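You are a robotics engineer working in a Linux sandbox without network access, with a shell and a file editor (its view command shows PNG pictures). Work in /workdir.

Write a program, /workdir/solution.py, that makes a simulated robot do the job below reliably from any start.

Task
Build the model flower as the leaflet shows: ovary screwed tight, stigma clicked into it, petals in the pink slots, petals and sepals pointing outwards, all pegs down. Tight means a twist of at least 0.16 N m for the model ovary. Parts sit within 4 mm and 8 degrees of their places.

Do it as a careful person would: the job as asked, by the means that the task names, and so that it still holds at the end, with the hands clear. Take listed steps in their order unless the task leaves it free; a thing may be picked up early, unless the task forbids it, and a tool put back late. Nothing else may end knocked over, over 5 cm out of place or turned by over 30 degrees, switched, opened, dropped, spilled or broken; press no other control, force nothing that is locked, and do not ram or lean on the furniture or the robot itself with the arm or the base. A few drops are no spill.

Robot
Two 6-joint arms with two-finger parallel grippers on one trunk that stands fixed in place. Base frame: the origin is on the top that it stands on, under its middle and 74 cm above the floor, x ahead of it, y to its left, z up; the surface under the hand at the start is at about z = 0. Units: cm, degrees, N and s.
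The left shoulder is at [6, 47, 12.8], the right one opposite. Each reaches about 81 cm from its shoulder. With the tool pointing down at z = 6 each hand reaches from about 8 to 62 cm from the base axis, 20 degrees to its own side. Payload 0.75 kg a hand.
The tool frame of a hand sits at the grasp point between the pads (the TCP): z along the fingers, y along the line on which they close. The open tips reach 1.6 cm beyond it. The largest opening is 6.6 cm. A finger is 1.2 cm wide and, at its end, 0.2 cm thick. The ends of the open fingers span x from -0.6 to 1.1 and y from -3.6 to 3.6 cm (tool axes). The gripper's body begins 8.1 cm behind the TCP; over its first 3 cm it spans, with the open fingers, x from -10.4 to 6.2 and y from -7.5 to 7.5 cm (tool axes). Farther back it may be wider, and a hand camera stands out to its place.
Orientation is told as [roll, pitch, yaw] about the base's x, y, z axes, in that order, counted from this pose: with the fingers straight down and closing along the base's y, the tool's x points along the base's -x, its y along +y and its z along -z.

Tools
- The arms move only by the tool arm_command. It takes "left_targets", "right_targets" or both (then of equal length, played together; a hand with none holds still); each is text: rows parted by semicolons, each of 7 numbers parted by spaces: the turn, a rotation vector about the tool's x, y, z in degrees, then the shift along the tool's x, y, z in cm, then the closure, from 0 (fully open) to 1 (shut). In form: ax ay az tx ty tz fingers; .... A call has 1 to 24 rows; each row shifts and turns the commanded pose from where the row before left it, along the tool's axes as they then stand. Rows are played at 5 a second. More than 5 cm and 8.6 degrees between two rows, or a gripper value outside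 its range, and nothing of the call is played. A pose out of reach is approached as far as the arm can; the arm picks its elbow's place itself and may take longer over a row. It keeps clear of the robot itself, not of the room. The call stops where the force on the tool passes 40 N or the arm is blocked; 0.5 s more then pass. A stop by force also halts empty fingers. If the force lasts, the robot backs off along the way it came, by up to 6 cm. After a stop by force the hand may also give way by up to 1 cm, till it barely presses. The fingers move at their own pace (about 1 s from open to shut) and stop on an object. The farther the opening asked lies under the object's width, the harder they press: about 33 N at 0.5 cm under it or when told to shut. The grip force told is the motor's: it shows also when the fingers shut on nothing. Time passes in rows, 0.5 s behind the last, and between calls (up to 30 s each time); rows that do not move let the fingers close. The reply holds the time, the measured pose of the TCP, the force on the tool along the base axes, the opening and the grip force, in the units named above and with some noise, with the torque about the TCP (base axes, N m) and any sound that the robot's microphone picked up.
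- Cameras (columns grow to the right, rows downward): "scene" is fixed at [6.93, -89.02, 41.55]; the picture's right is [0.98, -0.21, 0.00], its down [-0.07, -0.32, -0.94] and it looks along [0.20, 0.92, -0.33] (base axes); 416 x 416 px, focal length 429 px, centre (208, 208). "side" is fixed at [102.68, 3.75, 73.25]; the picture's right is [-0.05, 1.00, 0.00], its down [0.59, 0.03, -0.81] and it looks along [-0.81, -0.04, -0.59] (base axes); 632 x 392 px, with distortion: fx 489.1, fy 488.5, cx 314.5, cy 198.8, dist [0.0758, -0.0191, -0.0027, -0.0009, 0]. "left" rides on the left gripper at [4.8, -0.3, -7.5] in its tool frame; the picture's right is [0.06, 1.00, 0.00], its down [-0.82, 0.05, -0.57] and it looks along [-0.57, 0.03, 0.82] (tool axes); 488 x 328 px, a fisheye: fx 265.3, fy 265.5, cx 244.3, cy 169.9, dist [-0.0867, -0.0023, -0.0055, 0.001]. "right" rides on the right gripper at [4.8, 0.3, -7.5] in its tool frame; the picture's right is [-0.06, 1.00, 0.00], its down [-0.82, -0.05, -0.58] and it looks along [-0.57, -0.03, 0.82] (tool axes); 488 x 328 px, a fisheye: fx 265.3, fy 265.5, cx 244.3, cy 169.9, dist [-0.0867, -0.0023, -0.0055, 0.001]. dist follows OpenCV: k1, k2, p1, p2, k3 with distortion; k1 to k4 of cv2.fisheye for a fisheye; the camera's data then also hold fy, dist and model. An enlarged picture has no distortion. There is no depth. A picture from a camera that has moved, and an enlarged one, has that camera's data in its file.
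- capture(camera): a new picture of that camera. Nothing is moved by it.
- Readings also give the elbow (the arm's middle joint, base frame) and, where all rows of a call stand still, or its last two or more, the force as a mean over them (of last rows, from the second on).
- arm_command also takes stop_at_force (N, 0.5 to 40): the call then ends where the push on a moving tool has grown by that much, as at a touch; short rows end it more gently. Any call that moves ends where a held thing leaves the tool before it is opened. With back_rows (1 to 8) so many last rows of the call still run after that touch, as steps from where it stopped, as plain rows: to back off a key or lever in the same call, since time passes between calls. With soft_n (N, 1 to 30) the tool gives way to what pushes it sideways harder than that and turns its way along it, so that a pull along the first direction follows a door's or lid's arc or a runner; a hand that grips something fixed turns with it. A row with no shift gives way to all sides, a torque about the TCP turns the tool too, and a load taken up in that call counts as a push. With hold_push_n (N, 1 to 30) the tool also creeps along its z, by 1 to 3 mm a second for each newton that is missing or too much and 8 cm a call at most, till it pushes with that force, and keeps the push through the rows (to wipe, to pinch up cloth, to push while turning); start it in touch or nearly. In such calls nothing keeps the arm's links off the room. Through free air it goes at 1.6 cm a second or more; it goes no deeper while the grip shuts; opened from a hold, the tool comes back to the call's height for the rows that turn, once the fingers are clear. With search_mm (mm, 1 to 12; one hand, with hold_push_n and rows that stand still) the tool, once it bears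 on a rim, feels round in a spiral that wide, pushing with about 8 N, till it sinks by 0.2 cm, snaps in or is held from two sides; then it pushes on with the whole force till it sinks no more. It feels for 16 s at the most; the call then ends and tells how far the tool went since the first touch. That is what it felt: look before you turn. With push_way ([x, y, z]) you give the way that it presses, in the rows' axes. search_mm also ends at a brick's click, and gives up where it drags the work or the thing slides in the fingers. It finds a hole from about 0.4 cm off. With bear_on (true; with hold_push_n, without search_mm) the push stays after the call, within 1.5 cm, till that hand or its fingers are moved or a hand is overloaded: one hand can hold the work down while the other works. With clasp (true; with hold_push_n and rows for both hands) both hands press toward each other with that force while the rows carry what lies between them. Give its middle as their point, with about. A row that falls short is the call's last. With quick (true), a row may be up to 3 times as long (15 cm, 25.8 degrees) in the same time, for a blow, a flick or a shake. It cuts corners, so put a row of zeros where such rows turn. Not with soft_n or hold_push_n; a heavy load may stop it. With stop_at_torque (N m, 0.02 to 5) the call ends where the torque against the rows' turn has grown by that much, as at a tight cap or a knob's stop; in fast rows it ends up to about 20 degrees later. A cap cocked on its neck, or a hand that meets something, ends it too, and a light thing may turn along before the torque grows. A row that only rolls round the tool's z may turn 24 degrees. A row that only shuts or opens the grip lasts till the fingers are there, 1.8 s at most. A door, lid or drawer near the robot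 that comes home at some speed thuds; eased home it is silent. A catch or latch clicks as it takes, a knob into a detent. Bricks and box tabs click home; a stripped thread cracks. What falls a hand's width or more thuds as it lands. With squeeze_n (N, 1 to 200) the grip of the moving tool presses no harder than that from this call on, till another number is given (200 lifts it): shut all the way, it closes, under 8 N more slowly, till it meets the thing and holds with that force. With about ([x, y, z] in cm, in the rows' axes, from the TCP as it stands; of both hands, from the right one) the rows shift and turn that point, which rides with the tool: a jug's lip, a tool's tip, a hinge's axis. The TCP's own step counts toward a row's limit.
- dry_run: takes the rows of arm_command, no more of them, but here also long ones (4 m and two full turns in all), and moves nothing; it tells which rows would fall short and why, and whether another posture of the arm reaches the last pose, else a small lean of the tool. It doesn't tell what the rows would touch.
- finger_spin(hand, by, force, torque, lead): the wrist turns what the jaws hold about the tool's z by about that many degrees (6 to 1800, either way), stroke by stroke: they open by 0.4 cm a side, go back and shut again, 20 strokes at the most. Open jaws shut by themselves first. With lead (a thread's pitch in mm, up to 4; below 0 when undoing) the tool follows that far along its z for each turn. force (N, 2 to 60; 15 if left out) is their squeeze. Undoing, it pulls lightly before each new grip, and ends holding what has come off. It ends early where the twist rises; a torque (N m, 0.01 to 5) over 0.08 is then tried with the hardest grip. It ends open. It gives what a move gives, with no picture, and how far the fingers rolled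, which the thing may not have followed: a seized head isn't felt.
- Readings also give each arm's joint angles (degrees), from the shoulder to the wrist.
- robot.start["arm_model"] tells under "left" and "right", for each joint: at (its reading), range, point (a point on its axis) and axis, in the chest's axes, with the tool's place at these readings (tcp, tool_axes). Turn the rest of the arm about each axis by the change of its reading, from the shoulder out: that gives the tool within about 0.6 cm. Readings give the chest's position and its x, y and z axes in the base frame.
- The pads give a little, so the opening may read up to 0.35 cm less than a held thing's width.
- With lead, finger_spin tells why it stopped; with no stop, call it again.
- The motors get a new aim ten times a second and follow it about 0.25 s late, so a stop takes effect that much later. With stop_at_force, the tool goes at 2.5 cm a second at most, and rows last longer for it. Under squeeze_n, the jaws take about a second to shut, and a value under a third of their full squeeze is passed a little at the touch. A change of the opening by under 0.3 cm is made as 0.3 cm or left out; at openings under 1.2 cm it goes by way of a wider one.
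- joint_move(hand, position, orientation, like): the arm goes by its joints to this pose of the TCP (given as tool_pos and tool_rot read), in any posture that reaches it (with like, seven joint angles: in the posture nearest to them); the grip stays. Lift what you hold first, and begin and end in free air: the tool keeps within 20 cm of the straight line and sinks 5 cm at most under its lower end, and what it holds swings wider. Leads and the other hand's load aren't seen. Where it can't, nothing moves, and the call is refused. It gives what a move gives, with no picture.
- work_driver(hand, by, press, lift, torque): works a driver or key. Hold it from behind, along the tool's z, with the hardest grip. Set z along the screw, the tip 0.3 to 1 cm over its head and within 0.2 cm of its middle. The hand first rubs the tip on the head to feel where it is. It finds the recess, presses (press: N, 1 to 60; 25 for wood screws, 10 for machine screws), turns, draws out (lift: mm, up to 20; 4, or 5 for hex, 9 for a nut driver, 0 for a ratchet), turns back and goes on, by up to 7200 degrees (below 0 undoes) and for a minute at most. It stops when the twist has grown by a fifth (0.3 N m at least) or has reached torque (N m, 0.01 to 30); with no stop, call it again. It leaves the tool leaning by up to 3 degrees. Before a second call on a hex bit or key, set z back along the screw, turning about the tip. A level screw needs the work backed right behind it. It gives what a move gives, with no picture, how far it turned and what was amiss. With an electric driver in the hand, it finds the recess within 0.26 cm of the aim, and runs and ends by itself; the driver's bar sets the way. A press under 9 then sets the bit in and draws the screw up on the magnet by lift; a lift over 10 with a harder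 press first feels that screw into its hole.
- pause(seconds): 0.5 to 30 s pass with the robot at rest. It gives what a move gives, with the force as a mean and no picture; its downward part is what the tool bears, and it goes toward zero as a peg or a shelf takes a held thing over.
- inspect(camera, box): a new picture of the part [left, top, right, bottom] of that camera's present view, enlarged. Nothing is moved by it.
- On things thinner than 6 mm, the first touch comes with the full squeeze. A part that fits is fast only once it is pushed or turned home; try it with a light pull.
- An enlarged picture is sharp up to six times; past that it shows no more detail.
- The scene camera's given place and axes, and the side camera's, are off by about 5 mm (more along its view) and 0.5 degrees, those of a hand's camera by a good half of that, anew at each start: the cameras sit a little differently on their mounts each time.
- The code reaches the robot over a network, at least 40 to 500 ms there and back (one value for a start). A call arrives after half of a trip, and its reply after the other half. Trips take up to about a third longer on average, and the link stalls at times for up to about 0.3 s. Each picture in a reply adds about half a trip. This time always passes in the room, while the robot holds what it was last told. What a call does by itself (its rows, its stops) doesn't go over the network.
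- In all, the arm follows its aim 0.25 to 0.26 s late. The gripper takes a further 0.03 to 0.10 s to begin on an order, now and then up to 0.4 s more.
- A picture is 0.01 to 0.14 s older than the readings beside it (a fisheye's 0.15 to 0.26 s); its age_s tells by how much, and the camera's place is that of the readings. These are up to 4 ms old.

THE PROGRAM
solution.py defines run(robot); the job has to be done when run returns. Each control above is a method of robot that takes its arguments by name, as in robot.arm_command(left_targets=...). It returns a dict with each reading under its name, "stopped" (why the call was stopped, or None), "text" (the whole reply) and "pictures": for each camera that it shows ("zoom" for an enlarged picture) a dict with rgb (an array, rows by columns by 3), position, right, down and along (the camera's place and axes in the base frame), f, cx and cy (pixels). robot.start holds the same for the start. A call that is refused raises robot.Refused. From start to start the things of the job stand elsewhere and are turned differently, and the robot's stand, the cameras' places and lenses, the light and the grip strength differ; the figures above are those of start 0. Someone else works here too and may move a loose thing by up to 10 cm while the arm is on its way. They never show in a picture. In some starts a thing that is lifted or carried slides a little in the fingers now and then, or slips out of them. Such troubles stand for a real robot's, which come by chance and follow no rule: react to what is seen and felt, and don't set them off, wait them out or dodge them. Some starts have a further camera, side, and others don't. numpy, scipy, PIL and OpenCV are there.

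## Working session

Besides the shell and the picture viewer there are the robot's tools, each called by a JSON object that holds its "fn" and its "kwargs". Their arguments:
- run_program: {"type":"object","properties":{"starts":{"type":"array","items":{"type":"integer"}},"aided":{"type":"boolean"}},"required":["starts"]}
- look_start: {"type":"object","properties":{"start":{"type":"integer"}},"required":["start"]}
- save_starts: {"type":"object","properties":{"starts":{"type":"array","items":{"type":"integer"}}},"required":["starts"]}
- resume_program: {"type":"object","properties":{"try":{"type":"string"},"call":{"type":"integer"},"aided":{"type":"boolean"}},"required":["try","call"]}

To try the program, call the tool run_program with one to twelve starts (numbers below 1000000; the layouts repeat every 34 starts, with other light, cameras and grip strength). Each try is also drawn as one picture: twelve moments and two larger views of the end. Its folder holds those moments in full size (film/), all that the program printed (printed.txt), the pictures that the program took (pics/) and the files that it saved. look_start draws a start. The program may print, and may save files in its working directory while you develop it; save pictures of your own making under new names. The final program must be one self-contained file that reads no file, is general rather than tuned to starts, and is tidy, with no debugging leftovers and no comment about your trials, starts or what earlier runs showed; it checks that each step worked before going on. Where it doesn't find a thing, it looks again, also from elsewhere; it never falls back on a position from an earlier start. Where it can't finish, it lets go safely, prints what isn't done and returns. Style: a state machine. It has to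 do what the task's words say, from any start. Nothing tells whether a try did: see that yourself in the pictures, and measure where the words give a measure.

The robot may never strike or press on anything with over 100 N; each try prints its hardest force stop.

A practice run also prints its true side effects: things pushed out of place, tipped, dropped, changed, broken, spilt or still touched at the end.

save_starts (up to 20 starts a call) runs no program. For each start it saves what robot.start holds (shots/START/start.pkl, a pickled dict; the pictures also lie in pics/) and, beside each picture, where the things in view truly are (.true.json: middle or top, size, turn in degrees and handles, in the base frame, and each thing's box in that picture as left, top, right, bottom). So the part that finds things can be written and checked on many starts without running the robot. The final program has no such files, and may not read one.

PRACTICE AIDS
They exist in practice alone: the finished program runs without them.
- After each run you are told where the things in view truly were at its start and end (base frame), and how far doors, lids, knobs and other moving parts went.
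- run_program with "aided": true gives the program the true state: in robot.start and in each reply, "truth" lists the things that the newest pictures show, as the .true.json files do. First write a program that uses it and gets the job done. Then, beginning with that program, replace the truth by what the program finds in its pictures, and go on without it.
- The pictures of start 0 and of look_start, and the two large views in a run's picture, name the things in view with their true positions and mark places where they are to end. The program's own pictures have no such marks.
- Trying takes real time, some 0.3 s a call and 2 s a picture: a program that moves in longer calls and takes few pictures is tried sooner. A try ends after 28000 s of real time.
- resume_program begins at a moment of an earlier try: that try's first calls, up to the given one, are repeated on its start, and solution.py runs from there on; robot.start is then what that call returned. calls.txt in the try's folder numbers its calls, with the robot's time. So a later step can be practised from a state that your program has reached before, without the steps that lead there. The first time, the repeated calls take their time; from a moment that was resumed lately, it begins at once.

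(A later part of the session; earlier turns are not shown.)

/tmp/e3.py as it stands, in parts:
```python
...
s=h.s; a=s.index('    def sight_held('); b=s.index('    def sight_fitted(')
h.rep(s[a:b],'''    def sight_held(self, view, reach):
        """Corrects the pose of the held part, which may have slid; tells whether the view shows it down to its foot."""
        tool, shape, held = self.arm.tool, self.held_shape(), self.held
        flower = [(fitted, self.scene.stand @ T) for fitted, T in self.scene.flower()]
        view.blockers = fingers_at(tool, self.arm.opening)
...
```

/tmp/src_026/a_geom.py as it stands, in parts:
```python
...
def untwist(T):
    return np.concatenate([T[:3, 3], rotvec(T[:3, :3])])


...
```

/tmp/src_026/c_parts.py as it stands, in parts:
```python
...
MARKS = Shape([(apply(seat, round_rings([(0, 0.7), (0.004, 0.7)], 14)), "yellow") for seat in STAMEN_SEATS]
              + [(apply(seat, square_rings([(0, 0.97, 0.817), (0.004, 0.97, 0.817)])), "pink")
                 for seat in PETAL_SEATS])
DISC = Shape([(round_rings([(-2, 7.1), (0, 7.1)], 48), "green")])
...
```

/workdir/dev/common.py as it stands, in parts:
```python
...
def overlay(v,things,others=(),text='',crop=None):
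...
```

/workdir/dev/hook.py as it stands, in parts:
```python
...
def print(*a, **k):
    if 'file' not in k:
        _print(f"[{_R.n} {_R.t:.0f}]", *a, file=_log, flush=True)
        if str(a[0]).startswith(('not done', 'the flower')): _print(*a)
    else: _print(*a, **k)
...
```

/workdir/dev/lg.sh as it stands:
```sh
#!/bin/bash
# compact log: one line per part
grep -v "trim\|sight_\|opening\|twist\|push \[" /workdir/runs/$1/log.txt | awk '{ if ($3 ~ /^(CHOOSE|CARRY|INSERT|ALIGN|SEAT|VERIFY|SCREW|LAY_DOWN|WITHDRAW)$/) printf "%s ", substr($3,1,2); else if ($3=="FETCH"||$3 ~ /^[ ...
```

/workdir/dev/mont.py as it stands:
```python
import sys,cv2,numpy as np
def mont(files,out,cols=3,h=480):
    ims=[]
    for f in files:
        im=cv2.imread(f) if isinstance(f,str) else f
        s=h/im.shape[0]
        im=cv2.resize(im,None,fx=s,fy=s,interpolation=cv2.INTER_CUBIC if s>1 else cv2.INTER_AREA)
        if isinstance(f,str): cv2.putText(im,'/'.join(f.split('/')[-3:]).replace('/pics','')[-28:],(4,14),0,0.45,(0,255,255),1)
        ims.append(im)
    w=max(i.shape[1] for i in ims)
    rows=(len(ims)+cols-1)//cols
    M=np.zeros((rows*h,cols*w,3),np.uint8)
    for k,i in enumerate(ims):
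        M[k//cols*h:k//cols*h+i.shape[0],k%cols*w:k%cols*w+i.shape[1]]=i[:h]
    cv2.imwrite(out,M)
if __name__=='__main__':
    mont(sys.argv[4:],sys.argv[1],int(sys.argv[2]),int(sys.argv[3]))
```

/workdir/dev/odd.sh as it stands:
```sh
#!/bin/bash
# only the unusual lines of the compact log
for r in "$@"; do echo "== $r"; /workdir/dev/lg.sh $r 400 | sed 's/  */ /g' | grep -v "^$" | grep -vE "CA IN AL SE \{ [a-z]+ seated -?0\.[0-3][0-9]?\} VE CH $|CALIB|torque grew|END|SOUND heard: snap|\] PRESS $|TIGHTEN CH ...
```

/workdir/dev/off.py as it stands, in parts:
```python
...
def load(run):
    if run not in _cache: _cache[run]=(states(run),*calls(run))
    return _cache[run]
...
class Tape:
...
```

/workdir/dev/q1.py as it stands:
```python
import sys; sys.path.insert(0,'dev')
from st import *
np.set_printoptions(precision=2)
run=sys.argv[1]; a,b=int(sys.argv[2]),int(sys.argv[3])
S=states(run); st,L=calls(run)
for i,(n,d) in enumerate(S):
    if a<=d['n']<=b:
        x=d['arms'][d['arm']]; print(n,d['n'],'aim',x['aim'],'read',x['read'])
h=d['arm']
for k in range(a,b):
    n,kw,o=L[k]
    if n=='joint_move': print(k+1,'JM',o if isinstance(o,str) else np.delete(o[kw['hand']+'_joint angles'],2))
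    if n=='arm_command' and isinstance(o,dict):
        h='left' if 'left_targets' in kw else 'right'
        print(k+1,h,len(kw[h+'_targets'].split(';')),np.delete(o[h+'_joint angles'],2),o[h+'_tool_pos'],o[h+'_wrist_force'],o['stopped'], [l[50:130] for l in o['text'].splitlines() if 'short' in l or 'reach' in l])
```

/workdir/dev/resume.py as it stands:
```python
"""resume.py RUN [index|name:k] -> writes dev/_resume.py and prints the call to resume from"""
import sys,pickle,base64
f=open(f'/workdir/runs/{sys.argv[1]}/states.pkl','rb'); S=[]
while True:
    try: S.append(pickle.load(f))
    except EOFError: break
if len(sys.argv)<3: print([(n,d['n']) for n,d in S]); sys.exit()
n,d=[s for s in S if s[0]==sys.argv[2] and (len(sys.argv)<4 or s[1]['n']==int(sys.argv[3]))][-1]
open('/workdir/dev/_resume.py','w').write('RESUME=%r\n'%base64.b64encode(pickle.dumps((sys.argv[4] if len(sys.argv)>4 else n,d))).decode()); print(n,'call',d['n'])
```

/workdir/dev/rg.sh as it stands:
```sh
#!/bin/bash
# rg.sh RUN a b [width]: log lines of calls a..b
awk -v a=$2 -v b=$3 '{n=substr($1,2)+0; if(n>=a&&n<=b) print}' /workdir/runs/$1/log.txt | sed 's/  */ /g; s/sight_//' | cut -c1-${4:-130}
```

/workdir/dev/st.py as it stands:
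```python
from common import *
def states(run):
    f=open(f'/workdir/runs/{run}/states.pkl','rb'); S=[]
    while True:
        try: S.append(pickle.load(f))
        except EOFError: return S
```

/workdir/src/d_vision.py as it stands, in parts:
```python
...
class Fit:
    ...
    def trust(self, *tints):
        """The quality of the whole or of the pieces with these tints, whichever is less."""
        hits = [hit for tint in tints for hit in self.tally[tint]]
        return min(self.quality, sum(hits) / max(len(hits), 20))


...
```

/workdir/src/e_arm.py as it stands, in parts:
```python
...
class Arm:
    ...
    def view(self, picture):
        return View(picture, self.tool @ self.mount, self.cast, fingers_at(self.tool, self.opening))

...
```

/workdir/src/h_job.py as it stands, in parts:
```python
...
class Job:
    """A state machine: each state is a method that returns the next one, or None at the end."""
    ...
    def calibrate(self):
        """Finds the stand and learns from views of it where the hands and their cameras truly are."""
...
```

{"fn": "run_program", "kwargs": {"starts": [107,109,114,116,119,120,121,122,123,124,128,108]}}

```text
start 107: the program ran to its end; ended at 706 s after 487 calls; force stops 0; side effects: none; picture: runs/030_start107/film.png
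truly, at the start (base frame, cm): flower model stand middle [29.7, 0.1, 6.3], turned 29.0 degrees; model petal middle [24.8, 37.9, 2.8], turned -87.0 degrees; model sepal middle [26.7, -21.4, 2.0], turned -82.0 degrees; model stamen middle [42.0, -19.2, 4.8], turned -82.0 degrees; model petal middle [25.3, 29.3, 2.8], turned -87.0 degrees; model sepal middle [27.4, -26.3, 2.0], turned -82.0 degrees; model stamen middle [42.7, -24.1, 4.8], turned -82.0 degrees; model petal middle [25.8, 20.7, 2.8], turned -87.0 degrees; model sepal middle [28.1, -31.3, 2.0], turned -82.0 degrees; model stamen middle [43.4, -29.1, 4.8], turned -82.0 degrees; model petal middle [35.8, 38.5, 2.8], turned -87.0 degrees; model sepal middle [12.0, -29.2, 0.9], turned -152.0 degrees; model stamen middle [44.1, -34.0, 4.8], turned -82.0 degrees; model petal middle [36.3, 29.9, 2.8], turned -87.0 degrees; model sepal middle [29.5, -41.2, 2.0], turned -82.0 degrees; model stamen middle [44.8, -39.0, 4.8], turned -82.0 degrees
truly, at the end (base frame, cm): flower model stand middle [29.7, 0.1, 6.3], turned 29.0 degrees; model petal middle [35.8, 6.7, 12.2], turned -43.0 degrees; model sepal middle [22.2, 3.6, 11.4], turned 65.0 degrees; model stamen middle [27.5, -2.3, 14.2], turned -171.0 degrees; model petal middle [25.3, 7.9, 12.2], turned 29.0 degrees; model sepal middle [24.1, -6.0, 11.4], turned 137.0 degrees; model stamen middle [31.3, -2.7, 14.2], turned -113.0 degrees; model petal middle [28.7, -8.7, 12.2], turned 173.0 degrees; model sepal middle [37.8, 1.8, 11.4], turned -79.0 degrees; model stamen middle [33.0, 0.8, 14.2], turned 66.0 degrees; model petal middle [37.8, -3.6, 12.2], turned -115.0 degrees; model sepal middle [30.7, 8.4, 11.4], turned -7.0 degrees; model stamen middle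 [26.7, 1.5, 14.2], turned 120.0 degrees; model petal middle [21.0, -1.7, 12.2], turned 101.0 degrees; model sepal middle [33.8, -7.1, 11.4], turned -151.0 degrees; model stamen middle [30.1, 3.4, 14.2], turned -176.0 degrees
the flower is built
t 706.3 calls 487 pics 125

start 109: the program ran to its end; ended at 709 s after 495 calls; force stops 0; side effects: none; picture: runs/030_start109/film.png
truly, at the start (base frame, cm): flower model stand middle [27.5, -2.7, 6.3], turned 64.0 degrees; model petal middle [25.0, 32.5, 2.8], turned -70.0 degrees; model sepal middle [26.1, -21.5, 2.0], turned -90.0 degrees; model stamen middle [41.5, -21.5, 4.8], turned -90.0 degrees; model petal middle [27.9, 24.4, 2.8], turned -70.0 degrees; model sepal middle [26.1, -26.5, 2.0], turned -90.0 degrees; model stamen middle [41.5, -26.5, 4.8], turned -90.0 degrees; model petal middle [30.8, 16.3, 2.8], turned -70.0 degrees; model sepal middle [16.4, -28.5, 0.9], turned 7.0 degrees; model stamen middle [41.5, -31.5, 4.8], turned -90.0 degrees; model petal middle [35.4, 36.2, 2.8], turned -70.0 degrees; model sepal middle [21.1, -37.7, 1.8], turned -45.0 degrees; model stamen middle [41.5, -36.5, 4.8], turned -90.0 degrees; model petal middle [38.3, 28.1, 2.8], turned -70.0 degrees; model sepal middle [33.4, -43.4, 1.9], turned -27.0 degrees; model stamen middle [41.5, -41.5, 4.8], turned -90.0 degrees
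truly, at the end (base frame, cm): flower model stand middle [27.6, -2.7, 6.3], turned 65.0 degrees; model petal middle [21.4, -9.2, 12.2], turned 137.0 degrees; model sepal middle [23.6, 4.6, 11.4], turned 28.0 degrees; model stamen middle [26.0, 0.2, 14.2], turned 179.0 degrees; model petal middle [28.7, 6.2, 12.2], turned -7.0 degrees; model sepal middle [19.4, -4.2, 11.4], turned 101.0 degrees; model stamen middle [30.5, -4.1, 14.2], turned -39.0 degrees; model petal middle [19.5, 1.1, 12.2], turned 65.0 degrees; model sepal middle [33.2, 3.3, 11.4], turned -43.0 degrees; model stamen middle [29.8, -0.3, 14.2], turned 168.0 degrees; model petal middle [36.3, -1.1, 12.2], turned -80.0 degrees; model sepal middle [26.5, -10.9, 11.4], turned 173.0 degrees; model stamen middle [27.1, -5.9, 14.2], turned 69.0 degrees; model petal middle [31.8, -10.5, 12.2], turned -151.0 degrees; model sepal middle [35.0, -6.2, 11.4], turned -115.0 degrees; model stamen middle [24.3, -3.3, 14.2], turned -18.0 degrees
the flower is built
t 708.6 calls 495 pics 126

start 114: the program ran to its end; ended at 719 s after 475 calls; force stops 0; side effects: none; picture: runs/030_start114/film.png
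truly, at the start (base frame, cm): flower model stand middle [28.0, -0.7, 6.3], turned -24.0 degrees; model petal middle [25.8, 34.4, 2.8], turned -84.0 degrees; model sepal middle [26.8, -21.2, 2.0], turned -92.0 degrees; model stamen middle [42.2, -21.8, 4.8], turned -92.0 degrees; model petal middle [26.7, 25.8, 2.8], turned -84.0 degrees; model sepal middle [26.6, -26.2, 2.0], turned -92.0 degrees; model stamen middle [42.0, -26.8, 4.8], turned -92.0 degrees; model petal middle [27.6, 17.3, 2.8], turned -84.0 degrees; model sepal middle [15.3, -29.8, 0.9], turned -151.0 degrees; model stamen middle [41.8, -31.8, 4.8], turned -92.0 degrees; model petal middle [36.8, 41.9, 0.5], turned 83.0 degrees; model sepal middle [26.3, -36.2, 2.0], turned -92.0 degrees; model stamen middle [41.7, -36.8, 4.8], turned -92.0 degrees; model petal middle [37.6, 27.0, 2.8], turned -84.0 degrees; model sepal middle [26.1, -41.2, 2.0], turned -92.0 degrees; model stamen middle [41.5, -41.8, 4.8], turned -92.0 degrees
truly, at the end (base frame, cm): flower model stand middle [28.0, -0.7, 6.3], turned -24.0 degrees; model petal middle [20.3, -5.3, 12.2], turned 120.0 degrees; model sepal middle [24.7, -8.3, 11.4], turned 156.0 degrees; model stamen middle [30.5, -2.9, 14.2], turned 34.0 degrees; model petal middle [21.4, 5.2, 12.2], turned 48.0 degrees; model sepal middle [26.3, 7.4, 11.4], turned 12.0 degrees; model stamen middle [27.3, 2.5, 14.2], turned 69.0 degrees; model petal middle [36.9, -1.6, 12.2], turned -96.0 degrees; model sepal middle [35.2, 3.5, 11.4], turned -60.0 degrees; model stamen middle [30.9, 1.0, 14.2], turned 74.0 degrees; model petal middle [30.0, -9.4, 12.2], turned -168.0 degrees; model sepal middle [19.8, 0.1, 11.4], turned 84.0 degrees; model stamen middle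 [24.8, -0.4, 14.2], turned 157.0 degrees; model petal middle [31.6, 7.5, 12.2], turned -24.0 degrees; model sepal middle [34.2, -6.2, 11.4], turned -132.0 degrees; model stamen middle [26.7, -3.8, 14.2], turned -68.0 degrees
the flower is built
t 719.1 calls 475 pics 122

start 116: the program ran to its end; ended at 769 s after 507 calls; force stops 0; side effects: none; picture: runs/030_start116/film.png
truly, at the start (base frame, cm): flower model stand middle [34.6, 0.1, 6.3], turned -104.0 degrees; model petal middle [28.1, 45.6, 2.8], turned -90.0 degrees; model sepal middle [26.1, -16.5, 2.0], turned -90.0 degrees; model stamen middle [41.5, -16.5, 4.8], turned -90.0 degrees; model petal middle [28.1, 37.0, 2.8], turned -90.0 degrees; model sepal middle [26.1, -21.5, 2.0], turned -90.0 degrees; model stamen middle [41.5, -21.5, 4.8], turned -90.0 degrees; model petal middle [27.4, 25.0, 1.4], turned 59.0 degrees; model sepal middle [15.2, -23.8, 0.9], turned -1.0 degrees; model stamen middle [41.5, -26.5, 4.8], turned -90.0 degrees; model petal middle [39.1, 45.6, 2.8], turned -90.0 degrees; model sepal middle [12.1, -32.9, 0.9], turned 105.0 degrees; model stamen middle [41.5, -31.5, 4.8], turned -90.0 degrees; model petal middle [43.5, 37.2, 1.4], turned 79.0 degrees; model sepal middle [31.0, -38.6, 2.0], turned -24.0 degrees; model stamen middle [41.5, -36.5, 4.8], turned -90.0 degrees
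truly, at the end (base frame, cm): flower model stand middle [34.7, 0.1, 6.3], turned -105.0 degrees; model petal middle [26.3, -3.1, 12.2], turned 111.0 degrees; model sepal middle [30.1, -6.9, 11.4], turned 147.0 degrees; model stamen middle [32.9, -2.7, 14.2], turned 117.0 degrees; model petal middle [39.6, 7.5, 12.2], turned -33.0 degrees; model sepal middle [39.9, -6.4, 11.4], turned -141.0 degrees; model stamen middle [36.7, -2.5, 14.2], turned 55.0 degrees; model petal middle [35.1, -8.8, 12.2], turned -177.0 degrees; model sepal middle [42.4, 3.1, 11.4], turned -69.0 degrees; model stamen middle [31.5, 0.9, 14.2], turned -74.0 degrees; model petal middle [43.3, -2.3, 12.2], turned -105.0 degrees; model sepal middle [34.2, 8.4, 11.4], turned 3.0 degrees; model stamen middle [34.5, 3.4, 14.2], turned -56.0 degrees; model petal middle [29.1, 7.0, 12.2], turned 39.0 degrees; model sepal middle [26.7, 2.3, 11.4], turned 75.0 degrees; model stamen middle [37.7, 1.3, 14.2], turned 52.0 degrees
the flower is built
t 769.2 calls 507 pics 129

start 119: the program ran to its end; ended at 744 s after 493 calls; force stops 0; side effects: none; picture: runs/030_start119/film.png
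truly, at the start (base frame, cm): flower model stand middle [32.2, 0.7, 6.3], turned 49.0 degrees; model petal middle [22.8, 40.6, 1.4], turned -132.0 degrees; model sepal middle [26.1, -21.5, 2.0], turned -90.0 degrees; model stamen middle [41.5, -21.5, 4.8], turned -90.0 degrees; model petal middle [28.3, 28.9, 2.8], turned -86.0 degrees; model sepal middle [26.1, -26.5, 2.0], turned -90.0 degrees; model stamen middle [41.5, -26.5, 4.8], turned -90.0 degrees; model petal middle [28.9, 20.3, 2.8], turned -86.0 degrees; model sepal middle [11.7, -29.6, 0.9], turned 160.0 degrees; model stamen middle [41.5, -31.5, 4.8], turned -90.0 degrees; model petal middle [38.6, 38.3, 2.8], turned -86.0 degrees; model sepal middle [26.1, -36.5, 2.0], turned -90.0 degrees; model stamen middle [41.5, -36.5, 4.8], turned -90.0 degrees; model petal middle [39.3, 29.7, 2.8], turned -86.0 degrees; model sepal middle [26.1, -41.5, 2.0], turned -90.0 degrees; model stamen middle [41.5, -41.5, 4.8], turned -90.0 degrees
truly, at the end (base frame, cm): flower model stand middle [32.2, 0.7, 6.3], turned 49.0 degrees; model petal middle [25.5, 6.6, 12.2], turned 49.0 degrees; model sepal middle [39.3, 5.0, 11.4], turned -59.0 degrees; model stamen middle [34.7, -1.4, 14.2], turned 19.0 degrees; model petal middle [24.6, -3.9, 12.2], turned 121.0 degrees; model sepal middle [30.4, 8.8, 11.4], turned 13.0 degrees; model stamen middle [30.9, -2.3, 14.2], turned -38.0 degrees; model petal middle [41.1, -0.1, 12.2], turned -95.0 degrees; model sepal middle [28.9, -6.9, 11.4], turned 157.0 degrees; model stamen middle [31.5, 4.0, 14.2], turned -168.0 degrees; model petal middle [35.7, 9.0, 12.2], turned -23.0 degrees; model sepal middle [24.0, 1.5, 11.4], turned 85.0 degrees; model stamen middle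 [28.9, 1.0, 14.2], turned 53.0 degrees; model petal middle [34.2, -8.0, 12.2], turned -167.0 degrees; model sepal middle [38.5, -4.7, 11.4], turned -131.0 degrees; model stamen middle [35.1, 2.4, 14.2], turned 61.0 degrees
the flower is built
t 744.4 calls 493 pics 132

start 120: the program ran to its end; ended at 720 s after 483 calls; force stops 0; side effects: none; picture: runs/030_start120/film.png
truly, at the start (base frame, cm): flower model stand middle [34.2, -1.6, 6.3], turned 167.0 degrees; model petal middle [21.7, 39.3, 0.5], turned 89.0 degrees; model sepal middle [33.4, -19.3, 2.0], turned -175.0 degrees; model stamen middle [41.5, -21.5, 4.8], turned -90.0 degrees; model petal middle [27.8, 25.1, 2.8], turned -87.0 degrees; model sepal middle [26.1, -26.5, 2.0], turned -90.0 degrees; model stamen middle [41.5, -26.5, 4.8], turned -90.0 degrees; model petal middle [28.3, 16.5, 2.8], turned -87.0 degrees; model sepal middle [12.3, -27.3, 0.9], turned 5.0 degrees; model stamen middle [41.5, -31.5, 4.8], turned -90.0 degrees; model petal middle [38.3, 34.3, 2.8], turned -87.0 degrees; model sepal middle [26.1, -36.5, 2.0], turned -90.0 degrees; model stamen middle [41.5, -36.5, 4.8], turned -90.0 degrees; model petal middle [38.8, 25.7, 2.8], turned -87.0 degrees; model sepal middle [26.1, -41.5, 2.0], turned -90.0 degrees; model stamen middle [41.5, -41.5, 4.8], turned -90.0 degrees
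truly, at the end (base frame, cm): flower model stand middle [34.3, -1.1, 6.3], turned 161.0 degrees; model petal middle [31.4, -9.5, 12.2], turned 161.0 degrees; model sepal middle [27.5, -5.9, 11.4], turned 125.0 degrees; model stamen middle [31.6, -3.0, 14.2], turned -99.0 degrees; model petal middle [31.7, 7.4, 12.2], turned 17.0 degrees; model sepal middle [37.0, 6.7, 11.4], turned -19.0 degrees; model stamen middle [31.7, 0.9, 14.2], turned 112.0 degrees; model petal middle [41.5, -6.5, 12.2], turned -127.0 degrees; model sepal middle [42.6, -1.3, 11.4], turned -91.0 degrees; model stamen middle [35.4, 2.0, 14.2], turned 71.0 degrees; model petal middle [25.4, -1.0, 12.2], turned 89.0 degrees; model sepal middle [36.8, -9.0, 11.4], turned -163.0 degrees; model stamen middle [37.6, -1.2, 14.2], turned 19.0 degrees; model petal middle [41.7, 4.0, 12.2], turned -55.0 degrees; model sepal middle [27.7, 3.9, 11.4], turned 53.0 degrees; model stamen middle [35.3, -4.3, 14.2], turned 137.0 degrees
the flower is built
t 720.4 calls 483 pics 126

start 121: the program ran to its end; ended at 788 s after 573 calls; force stops 0; side effects: none; picture: runs/030_start121/film.png
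truly, at the start (base frame, cm): flower model stand middle [33.0, 0.8, 6.3], turned -150.0 degrees; model petal middle [24.4, 43.3, 2.8], turned -93.0 degrees; model sepal middle [22.8, -14.2, 2.0], turned 149.0 degrees; model stamen middle [36.5, -16.5, 4.8], turned -90.0 degrees; model petal middle [20.4, 35.0, 1.4], turned -90.0 degrees; model sepal middle [21.1, -21.5, 2.0], turned -90.0 degrees; model stamen middle [36.5, -21.5, 4.8], turned -90.0 degrees; model petal middle [23.4, 26.1, 2.8], turned -93.0 degrees; model sepal middle [8.7, -34.8, 0.9], turned 88.0 degrees; model stamen middle [36.5, -26.5, 4.8], turned -90.0 degrees; model petal middle [38.9, 43.8, 1.4], turned 74.0 degrees; model sepal middle [16.4, -27.2, 1.8], turned -88.0 degrees; model stamen middle [36.5, -31.5, 4.8], turned -90.0 degrees; model petal middle [34.9, 34.0, 2.8], turned -93.0 degrees; model sepal middle [21.1, -36.5, 2.0], turned -90.0 degrees; model stamen middle [36.5, -36.5, 4.8], turned -90.0 degrees
truly, at the end (base frame, cm): flower model stand middle [33.0, 0.7, 6.3], turned -150.0 degrees; model petal middle [34.0, 9.6, 12.2], turned -6.0 degrees; model sepal middle [32.1, -7.5, 11.4], turned 174.0 degrees; model stamen middle [32.7, -2.6, 14.2], turned 125.0 degrees; model petal middle [24.9, 4.4, 12.2], turned 66.0 degrees; model sepal middle [28.9, 7.9, 11.4], turned 30.0 degrees; model stamen middle [36.0, -0.6, 14.2], turned -161.0 degrees; model petal middle [41.8, 2.5, 12.2], turned -78.0 degrees; model sepal middle [40.6, -2.7, 11.4], turned -114.0 degrees; model stamen middle [35.3, 3.2, 14.2], turned 169.0 degrees; model petal middle [37.5, -7.0, 12.2], turned -150.0 degrees; model sepal middle [38.6, 6.9, 11.4], turned -42.0 degrees; model stamen middle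 [29.8, 0.1, 14.2], turned 25.0 degrees; model petal middle [27.0, -5.9, 12.2], turned 138.0 degrees; model sepal middle [24.9, -0.9, 11.4], turned 102.0 degrees; model stamen middle [31.4, 3.6, 14.2], turned 60.0 degrees
the flower is built
t 788.1 calls 573 pics 139

start 122: the program ran to its end; ended at 835 s after 616 calls; force stops 0; side effects: none; picture: runs/030_start122/film.png
truly, at the start (base frame, cm): flower model stand middle [34.5, -1.0, 6.3], turned -27.0 degrees; model petal middle [21.2, 39.8, 1.4], turned -102.0 degrees; model sepal middle [35.5, -18.4, 2.0], turned -140.0 degrees; model stamen middle [42.4, -21.1, 4.8], turned -90.0 degrees; model petal middle [28.4, 29.9, 2.8], turned -81.0 degrees; model sepal middle [27.0, -26.0, 2.0], turned -90.0 degrees; model stamen middle [42.4, -26.1, 4.8], turned -90.0 degrees; model petal middle [29.7, 21.4, 2.8], turned -81.0 degrees; model sepal middle [8.5, -29.0, 0.9], turned 93.0 degrees; model stamen middle [42.3, -31.1, 4.8], turned -90.0 degrees; model petal middle [38.0, 40.1, 2.8], turned -81.0 degrees; model sepal middle [26.9, -36.0, 2.0], turned -90.0 degrees; model stamen middle [42.3, -36.1, 4.8], turned -90.0 degrees; model petal middle [39.3, 31.6, 2.8], turned -81.0 degrees; model sepal middle [26.9, -41.0, 2.0], turned -90.0 degrees; model stamen middle [42.3, -41.1, 4.8], turned -90.0 degrees
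truly, at the end (base frame, cm): flower model stand middle [33.7, -1.1, 6.3], turned -34.0 degrees; model petal middle [25.3, -4.1, 12.2], turned 110.0 degrees; model sepal middle [41.5, 1.7, 11.4], turned -70.0 degrees; model stamen middle [36.8, 0.0, 14.2], turned -147.0 degrees; model petal middle [28.2, 6.0, 12.2], turned 38.0 degrees; model sepal middle [29.0, -7.9, 11.4], turned 146.0 degrees; model stamen middle [35.7, -3.7, 14.2], turned 111.0 degrees; model petal middle [38.7, 6.3, 12.2], turned -34.0 degrees; model sepal middle [33.4, 7.2, 11.4], turned 2.0 degrees; model stamen middle [33.5, 2.2, 14.2], turned 138.0 degrees; model petal middle [33.9, -10.0, 12.2], turned -178.0 degrees; model sepal middle [25.7, 1.2, 11.4], turned 74.0 degrees; model stamen middle [31.8, -3.8, 14.2], turned 27.0 degrees; model petal middle [42.2, -3.6, 12.2], turned -106.0 degrees; model sepal middle [38.8, -7.6, 11.4], turned -142.0 degrees; model stamen middle [30.5, -0.1, 14.2], turned 59.0 degrees
the flower is built
t 834.5 calls 616 pics 141

start 123: the program ran to its end; ended at 663 s after 454 calls; force stops 0; side effects: none; picture: runs/030_start123/film.png
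truly, at the start (base frame, cm): flower model stand middle [23.5, -0.5, 6.3], turned 100.0 degrees; model petal middle [24.8, 40.5, 1.4], turned -179.0 degrees; model sepal middle [34.5, -19.5, 2.0], turned -159.0 degrees; model stamen middle [41.5, -21.5, 4.8], turned -90.0 degrees; model petal middle [24.7, 29.4, 2.8], turned -93.0 degrees; model sepal middle [25.6, -18.7, 1.9], turned 158.0 degrees; model stamen middle [41.5, -26.5, 4.8], turned -90.0 degrees; model petal middle [24.2, 20.8, 2.8], turned -93.0 degrees; model sepal middle [26.1, -31.5, 2.0], turned -90.0 degrees; model stamen middle [41.5, -31.5, 4.8], turned -90.0 degrees; model petal middle [36.2, 37.4, 2.8], turned -93.0 degrees; model sepal middle [15.2, -32.0, 0.9], turned -70.0 degrees; model stamen middle [41.5, -36.5, 4.8], turned -90.0 degrees; model petal middle [35.7, 28.8, 2.8], turned -93.0 degrees; model sepal middle [22.8, -44.0, 2.0], turned 34.0 degrees; model stamen middle [41.5, -41.5, 4.8], turned -90.0 degrees
truly, at the end (base frame, cm): flower model stand middle [23.5, -0.5, 6.3], turned 99.0 degrees; model petal middle [31.5, -4.5, 12.2], turned -117.0 degrees; model sepal middle [17.7, -6.4, 11.4], turned 135.0 degrees; model stamen middle [21.2, -2.8, 14.2], turned 30.0 degrees; model petal middle [22.2, -9.3, 12.2], turned 171.0 degrees; model sepal middle [16.1, 3.3, 11.4], turned 63.0 degrees; model stamen middle [20.5, 1.0, 14.2], turned -43.0 degrees; model petal middle [19.4, 7.5, 12.2], turned 27.0 degrees; model sepal middle [24.8, 7.7, 11.4], turned -9.0 degrees; model stamen middle [24.0, 2.8, 14.2], turned -115.0 degrees; model petal middle [14.7, -1.9, 12.2], turned 99.0 degrees; model sepal middle [31.7, 0.9, 11.4], turned -81.0 degrees; model stamen middle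 [26.7, 0.0, 14.2], turned 54.0 degrees; model petal middle [29.8, 5.8, 12.2], turned -45.0 degrees; model sepal middle [27.3, -7.8, 11.4], turned -153.0 degrees; model stamen middle [25.0, -3.4, 14.2], turned -33.0 degrees
the flower is built
t 662.8 calls 454 pics 121

start 124: the program ran to its end; ended at 793 s after 485 calls; force stops 0; side effects: none; picture: runs/030_start124/film.png
truly, at the start (base frame, cm): flower model stand middle [28.3, 4.2, 6.3], turned 11.0 degrees; model petal middle [24.2, 37.7, 2.8], turned -91.0 degrees; model sepal middle [23.0, -16.1, 2.0], turned -92.0 degrees; model stamen middle [38.4, -16.5, 4.8], turned -92.0 degrees; model petal middle [24.1, 29.1, 2.8], turned -91.0 degrees; model sepal middle [22.9, -21.1, 2.0], turned -92.0 degrees; model stamen middle [38.3, -21.5, 4.8], turned -92.0 degrees; model petal middle [24.0, 20.5, 2.8], turned -91.0 degrees; model sepal middle [9.3, -30.3, 0.9], turned 101.0 degrees; model stamen middle [38.2, -26.5, 4.8], turned -92.0 degrees; model petal middle [36.2, 41.2, 1.4], turned -141.0 degrees; model sepal middle [12.7, -22.2, 0.9], turned -104.0 degrees; model stamen middle [38.0, -31.5, 4.8], turned -92.0 degrees; model petal middle [35.1, 29.0, 2.8], turned -91.0 degrees; model sepal middle [21.3, -38.9, 1.9], turned 40.0 degrees; model stamen middle [37.9, -36.5, 4.8], turned -92.0 degrees
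truly, at the end (base frame, cm): flower model stand middle [28.3, 4.2, 6.3], turned 11.0 degrees; model petal middle [36.1, 8.5, 12.2], turned -61.0 degrees; model sepal middle [21.1, 0.2, 11.4], turned 119.0 degrees; model stamen middle [31.6, 3.8, 14.2], turned -158.0 degrees; model petal middle [24.6, -3.9, 12.2], turned 155.0 degrees; model sepal middle [31.8, 11.7, 11.4], turned -25.0 degrees; model stamen middle [25.4, 2.6, 14.2], turned 102.0 degrees; model petal middle [26.6, 13.0, 12.2], turned 11.0 degrees; model sepal middle [36.6, 3.2, 11.4], turned -97.0 degrees; model stamen middle [25.9, 6.4, 14.2], turned -179.0 degrees; model petal middle [19.5, 5.3, 12.2], turned 83.0 degrees; model sepal middle [22.2, 9.8, 11.4], turned 47.0 degrees; model stamen middle [29.7, 7.2, 14.2], turned 75.0 degrees; model petal middle [34.9, -1.8, 12.2], turned -133.0 degrees; model sepal middle [29.9, -3.9, 11.4], turned -169.0 degrees; model stamen middle [29.0, 1.0, 14.2], turned -170.0 degrees
the flower is built
t 792.6 calls 485 pics 125

start 128: the program ran to its end; ended at 229 s after 143 calls; force stops 0; side effects: none; picture: runs/030_start128/film.png
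truly, at the start (base frame, cm): flower model stand middle [25.4, 1.9, 6.3], turned -29.0 degrees; model petal middle [24.3, 40.5, 2.8], turned -93.0 degrees; model sepal middle [22.3, -14.1, 2.0], turned -89.0 degrees; model stamen middle [37.7, -13.9, 4.8], turned -89.0 degrees; model petal middle [23.8, 31.9, 2.8], turned -93.0 degrees; model sepal middle [22.3, -19.1, 2.0], turned -89.0 degrees; model stamen middle [37.7, -18.9, 4.8], turned -89.0 degrees; model petal middle [23.4, 23.3, 2.8], turned -93.0 degrees; model sepal middle [10.6, -34.0, 0.9], turned -164.0 degrees; model stamen middle [37.8, -23.9, 4.8], turned -89.0 degrees; model petal middle [37.9, 43.3, 1.4], turned -131.0 degrees; model sepal middle [22.5, -29.1, 2.0], turned -89.0 degrees; model stamen middle [37.9, -28.9, 4.8], turned -89.0 degrees; model petal middle [34.8, 31.3, 2.8], turned -93.0 degrees; model sepal middle [21.4, -39.3, 1.5], turned -19.0 degrees; model stamen middle [37.9, -33.9, 4.8], turned -89.0 degrees
truly, at the end (base frame, cm): flower model stand middle [25.4, 1.9, 6.3], turned -29.0 degrees; model petal middle [24.3, 40.5, 2.8], turned -93.0 degrees; model sepal middle [22.3, -14.1, 2.0], turned -89.0 degrees; model stamen middle [37.7, -13.9, 4.8], turned -89.0 degrees; model petal middle [23.8, 31.9, 2.8], turned -93.0 degrees; model sepal middle [22.3, -19.1, 2.0], turned -89.0 degrees; model stamen middle [37.7, -18.9, 4.8], turned -89.0 degrees; model petal middle [23.4, 23.3, 2.8], turned -93.0 degrees; model sepal middle [10.6, -34.0, 0.9], turned -164.0 degrees; model stamen middle [37.8, -23.9, 4.8], turned -89.0 degrees; model petal middle [37.9, 43.3, 1.4], turned -131.0 degrees; model sepal middle [22.5, -29.1, 2.0], turned -89.0 degrees; model stamen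 middle [37.9, -28.9, 4.8], turned -89.0 degrees; model petal middle [34.8, 31.3, 2.8], turned -93.0 degrees; model sepal middle [21.4, -39.3, 1.5], turned -19.0 degrees; model stamen middle [37.9, -33.9, 4.8], turned -89.0 degrees
not done: 1 ovary not fitted, 5 sepal not fitted, 5 petal not fitted, 1 stigma not fitted, 5 stamen not fitted, ovary not tight, stigma not clicked in
t 228.8 calls 143 pics 65

start 108: the program ran to its end; ended at 857 s after 551 calls; force stops 0; side effects: none; picture: runs/030_start108/film.png
truly, at the start (base frame, cm): flower model stand middle [27.7, -2.2, 6.3], turned 85.0 degrees; model petal middle [25.6, 41.5, 1.4], turned -125.0 degrees; model sepal middle [23.8, -16.5, 1.5], turned 164.0 degrees; model stamen middle [43.6, -19.6, 4.8], turned -86.0 degrees; model petal middle [26.9, 28.8, 2.8], turned -94.0 degrees; model sepal middle [28.6, -25.7, 2.0], turned -86.0 degrees; model stamen middle [44.0, -24.6, 4.8], turned -86.0 degrees; model petal middle [26.4, 20.2, 2.8], turned -94.0 degrees; model sepal middle [14.2, -34.9, 0.9], turned 69.0 degrees; model stamen middle [44.3, -29.6, 4.8], turned -86.0 degrees; model petal middle [38.4, 36.7, 2.8], turned -94.0 degrees; model sepal middle [10.4, -28.1, 0.9], turned 102.0 degrees; model stamen middle [44.7, -34.6, 4.8], turned -86.0 degrees; model petal middle [37.9, 28.1, 2.8], turned -94.0 degrees; model sepal middle [36.7, -47.9, 1.2], turned 105.0 degrees; model stamen middle [45.0, -39.6, 4.8], turned -86.0 degrees
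truly, at the end (base frame, cm): flower model stand middle [27.7, -2.2, 6.3], turned 85.0 degrees; model petal middle [18.8, -1.3, 12.2], turned 85.0 degrees; model sepal middle [21.5, 3.3, 11.4], turned 49.0 degrees; model stamen middle [28.4, -5.4, 14.2], turned 68.0 degrees; model petal middle [34.4, -8.1, 12.2], turned -131.0 degrees; model sepal middle [20.5, -6.4, 11.4], turned 121.0 degrees; model stamen middle [29.0, 0.9, 14.2], turned 44.0 degrees; model petal middle [25.7, 6.6, 12.2], turned 13.0 degrees; model sepal middle [29.5, -10.2, 11.4], turned -167.0 degrees; model stamen middle [31.0, -2.5, 14.2], turned 104.0 degrees; model petal middle [24.2, -10.4, 12.2], turned 157.0 degrees; model sepal middle [36.0, -2.9, 11.4], turned -95.0 degrees; model stamen middle [24.9, -3.8, 14.2], turned 124.0 degrees; model petal middle [35.4, 2.4, 12.2], turned -59.0 degrees; model sepal middle [31.0, 5.5, 11.4], turned -23.0 degrees; model stamen middle [25.2, 0.0, 14.2], turned -37.0 degrees
the flower is built
t 856.6 calls 551 pics 131
```

```bash
cd /workdir; dev/odd.sh 030_start128 | cut -c1-200 | head -24; dev/rg.sh 030_start128 51 66 170 | head -24
```

```text
== 030_start128
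[142 225] FINISH { not done: 1 ovary not fitted, 5 sepal not fitted, 5 petal not fitted, 1 stigma not fitted, 5 stamen not fitted, ovary not tight, stigma not clicked in} { fitted () loose []} 
[58 90] cal [25.37 2.05 11.2 0. 0. 24.48] [-0. -0. -0. -0. 0. -0.] [ 0. -0.4 0.09 -0.15 0.11 4.66]
[58 90] CALIBRATE
```

```bash
cd /workdir; for r in 107 109 114 116 119 120 121 122 123 124 108; do dev/odd.sh 030_start$r | grep -v "missing {} boards 2\|FINISH { the\|loose \[\]} CH\|SE { [a-z]* seated 0.[0-6][0-9]*} VE CH \(SC \)*$" | cut -c1-170; done
```

```text
== 030_start107
[51 75] FETCH ovary [39.6 21.8 3.9] [ 1. -0. -0.] left 0/50 2.79 CH 
[54 96] FETCH ovary [39.6 21.8 3.5] [ 1. -0. -0.1] left 0/75 7.06 RELAY CA LA CH 
== 030_start109
[51 77] FETCH ovary [41.2 18.2 4. ] [ 1. -0. -0.] left 0/50 4.65 CH 
[54 96] FETCH ovary [41.2 18.3 3.6] [ 1. 0. -0.1] left 0/90 6.93 RELAY CA LA CH 
[66 115] FETCH ovary [13.5 15.9 1.8] [1. 0. 0.] left 0/50 1.86 CH 
== 030_start114
[152 264] FETCH sepal [ 14.8 -29.8 0.9] [-0.3 -0. 0.9] right 0/10 0.14 CH 
== 030_start116
[419 642] FETCH stamen [ 41.8 -31.3 4.8] [-0. -0. 1.] right 0/20 2.15 CA IN AL SE { stamen seated 1.28} WI IN AL SE { stamen seated -0.05} VE CH 
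== 030_start119
[51 82] FETCH ovary [43.1 17.3 3.8] [ 1. -0. -0.] left 0/50 3.81 CH 
[54 101] FETCH ovary [43.2 17.5 3.6] [ 1. -0. -0.1] left 0/75 7.13 RELAY 
[60 111] STOPPED stopped in row 6 (left hand): the held thing left the tool; the commanded pose is now the measured one { interrupted: stopped in row 6 (left hand): the h
[60 111] RECOVER CA 
[62 114] LOST { lost a ovary} 
[364 553] FETCH stigma [ 35. -31.9 3.7] [-0. 0. 1.] right 0/10 0.09 CA IN AL SE 
[385 581] PRESS CH 
== 030_start120
[321 484] FETCH stigma [ 17.1 -29.4 0.9] [ 1. -0. 0.1] right 0/50 2.15 
[335 505] FETCH stigma [ 15.8 -24.1 0.8] [1. 0. 0.1] left 0/50 2.2 CH 
== 030_start121
[51 74] FETCH ovary [42.8 11. 1.7] [ 0.9 0. -0.4] left 0/90 7.27 RELAY CA LA CH 
[64 109] FETCH ovary [15.4 16. 1.8] [ 1. -0. 0.] left 0/50 1.87 CH 
[214 336] FETCH sepal [ 9. -34.8 0.9] [-0.3 -0. 0.9] right 90/40 8.38 CA IN IN AL SE { sepal seated -0.07} VE CH 
== 030_start122
== 030_start123
[164 276] FETCH sepal [ 22.6 -44.1 2.1] [ 0.2 -0.1 1. ] right 0/0 0.09 CH 
[423 616] FETCH stamen [ 41.6 -26.8 4.8] [-0. -0. 1.] right 0/0 0.05 CA IN AL SE { stamen seated 0.22} VE 
== 030_start124
== 030_start108
[170 303] FETCH sepal [ 36.6 -48.5 1.3] [-0.2 0. -1. ] right -90/140 13.36 RELAY CA LA CH 
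[223 377] FETCH sepal [ 23.8 -16.8 1.5] [ 0.2 -1. -0. ] right -90/105 17.6 RELAY CA LA CH 
[238 402] FETCH sepal [ 8.1 -11.3 1.5] [ 0.2 -1. -0. ] right -90/90 17.74 RELAY CA LA CH 
[251 423] FETCH sepal [14.2 16.5 1.6] [ 0.2 -1. -0. ] left -90/90 11.16 RELAY CA LA CH 
```

```bash
cd /workdir; cut -c1-170 runs/030_start128/log.txt | head -20; python3 dev/q1.py 030_start128 1 8 | cut -c1-200;  python3 dev/resume.py 030_start128; cat dev/t41.py | head -20
```

```text
[0 0] CALIBRATE
[30 45]   cal [25.39  2.07 11.2   0.    0.   24.37] [ 0. -0.  0.  0.  0. -0.] [ 0.   -0.35  0.04 -0.16  0.1   4.74]
[30 45] CALIBRATE
[58 90]   cal [25.37  2.05 11.2   0.    0.   24.48] [-0. -0. -0. -0.  0. -0.] [ 0.   -0.4   0.09 -0.15  0.11  4.66]
[58 90] CALIBRATE
[86 135]   cal [25.38  2.07 11.2   0.    0.   24.43] [ 0.  0. -0.  0. -0. -0.] [ 0.   -0.38  0.05 -0.15  0.12  4.7 ]
[86 135] CALIBRATE
[114 180]   cal [25.37  2.05 11.2   0.    0.   24.36] [ 0.  0.  0.  0. -0.  0.] [ 0.   -0.41  0.1  -0.15  0.12  4.76]
[114 180] CALIBRATE
[142 225]   cal [25.38  2.06 11.2   0.    0.   24.43] [ 0. -0.  0.  0.  0. -0.] [ 0.   -0.4   0.11 -0.16  0.09  4.72]
[142 225] FINISH
[143 229] not done: 1 ovary not fitted, 5 sepal not fitted, 5 petal not fitted, 1 stigma not fitted, 5 stamen not fitted, ovary not tight, stigma not clicked in
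[143 229]   fitted Counter() loose []
[143 229] END
2 left 8 [  9.4 -33.  111.6   0.1 101.2   9.5] [23.91, 44.0, 27.18] [1.3, -0.6, 1.5] None []
3 JM [ 51.5  14.8  63.3   0.  103.4  51. ]
4 right 8 [ 63.1  26.6  35.3   0.  113.1   0.4] [27.25, -5.07, 31.17] [-3.5, -6.9, -6.2] None []
6 right 5 [ 69.3  35.7  27.8  -0.1 116.6   0.3] [23.43, -1.02, 27.05] [-3.1, -8.6, -4.7] None []
8 right 8 [ 82.1  23.9  52.3 -23.8  98.4 -63.3] [20.54, -0.35, 26.69] [1.8, 7.4, 2.6] None []
[('calibrate', 0), ('calibrate', 30), ('calibrate', 58), ('calibrate', 86), ('calibrate', 114), ('finish', 142), (None, 143)]
import sys; sys.path.insert(0,'/workdir/dev')
from st import *
run=sys.argv[1]; want=[int(a) for a in sys.argv[2].split(',')]; box=[float(a) for a in sys.argv[3].split(',')] if len(sys.argv)>3 else [0,0,1,1]
st,L=calls(run); k=0; ims=[]
for n,kw,o in L:
    if n in('capture','inspect'):
        k+=1
        if k in want:
            im=list(o['pictures'].values())[0]['rgb']; H,W=im.shape[:2]; im=im[int(box[1]*H):int(box[3]*H),int(box[0]*W):int(box[2]*W)]
            im=cv2.resize(im,None,fx=440/im.shape[0],fy=440/im.shape[0],interpolation=cv2.INTER_CUBIC); ims.append(np.clip(im*1.4,0,255).astype(np.uint8))
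cv2.imwrite('/tmp/m.jpg',np.hstack(ims)[...,::-1])
```

```bash
cd /workdir/dev; cat > t57.py <<'EOF'
import sys
from off import *
import common
run=sys.argv[1]; S,st,L=load(run); j=Job(Tape(st,L,0)); ims=[]
f=Job.search_stand
def g(s,view):
    fit=f(s,view); print('pic',j.robot.pic,s.arm.hand,view.cast.round(2),fit and (round(fit.quality,2),round(fit.trust(*MARKS.tints),2),untwist(fit.pose).round(1)))
    ims.append(cv2.resize(overlay(view,[(x,fit.pose if fit else s.scene.stand) for x in (MARKS,DISC)],text=str(j.robot.pic)),(330,330))); return fit
Job.search_stand=g
c=common.calibrate
def c2(a,s): r=c(a,s); print('   misfit',round(r[1],2)); return r
common.calibrate=c2
j.visits['calibrate']=1; print(j.calibrate().__name__)
ims+=[ims[0]*0]*(-len(ims)%4); cv2.imwrite('/tmp/m.jpg',np.vstack([np.hstack(ims[i:i+4]) for i in range(0,len(ims),4)]))
EOF
python3 t57.py 030_start128
```

```text
pic 1 right [-0. -0.] (np.float64(0.93), np.float64(0.91), array([24.8,  1.8, 10.7, -0.9,  0.1, 29.1]))
pic 2 right [-0. -0.] (np.float64(0.95), np.float64(0.89), array([25. ,  2.1, 10.8, -0.9,  0.4, 29.2]))
   misfit 0.26
pic 3 right [-0. -0.] (np.float64(0.94), np.float64(0.89), array([25.3,  2.2, 11.2, -1.6, -0.1, 29.2]))
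   misfit 0.5
pic 4 right [-0. -0.] (np.float64(0.96), np.float64(0.92), array([25.5,  2.5, 11.6,  0.3, -1.2, 25.1]))
   misfit 0.78
pic 5 right [-0. -0.] (np.float64(0.97), np.float64(0.96), array([25.4,  2.2, 11.2, -0.2, -0.1, 23.9]))
   misfit 0.84
pic 6 right [-0. -0.] (np.float64(0.95), np.float64(0.88), array([25.4,  2.1, 11.2, -0.5, -0.3, 23.8]))
   misfit 0.9
pic 7 right [-0. -0.] (np.float64(0.96), np.float64(0.94), array([25.4,  2.1, 11.1,  0.9, -0. , 24.3]))
   misfit 1.03
pic 8 left [0.   0.01] None
pic 9 left [0.   0.01] None
pic 10 left [0.   0.01] None
pic 11 left [0.   0.01] None
pic 12 left [0.   0.01] None
pic 13 left [0.   0.01] None
calibrate
```

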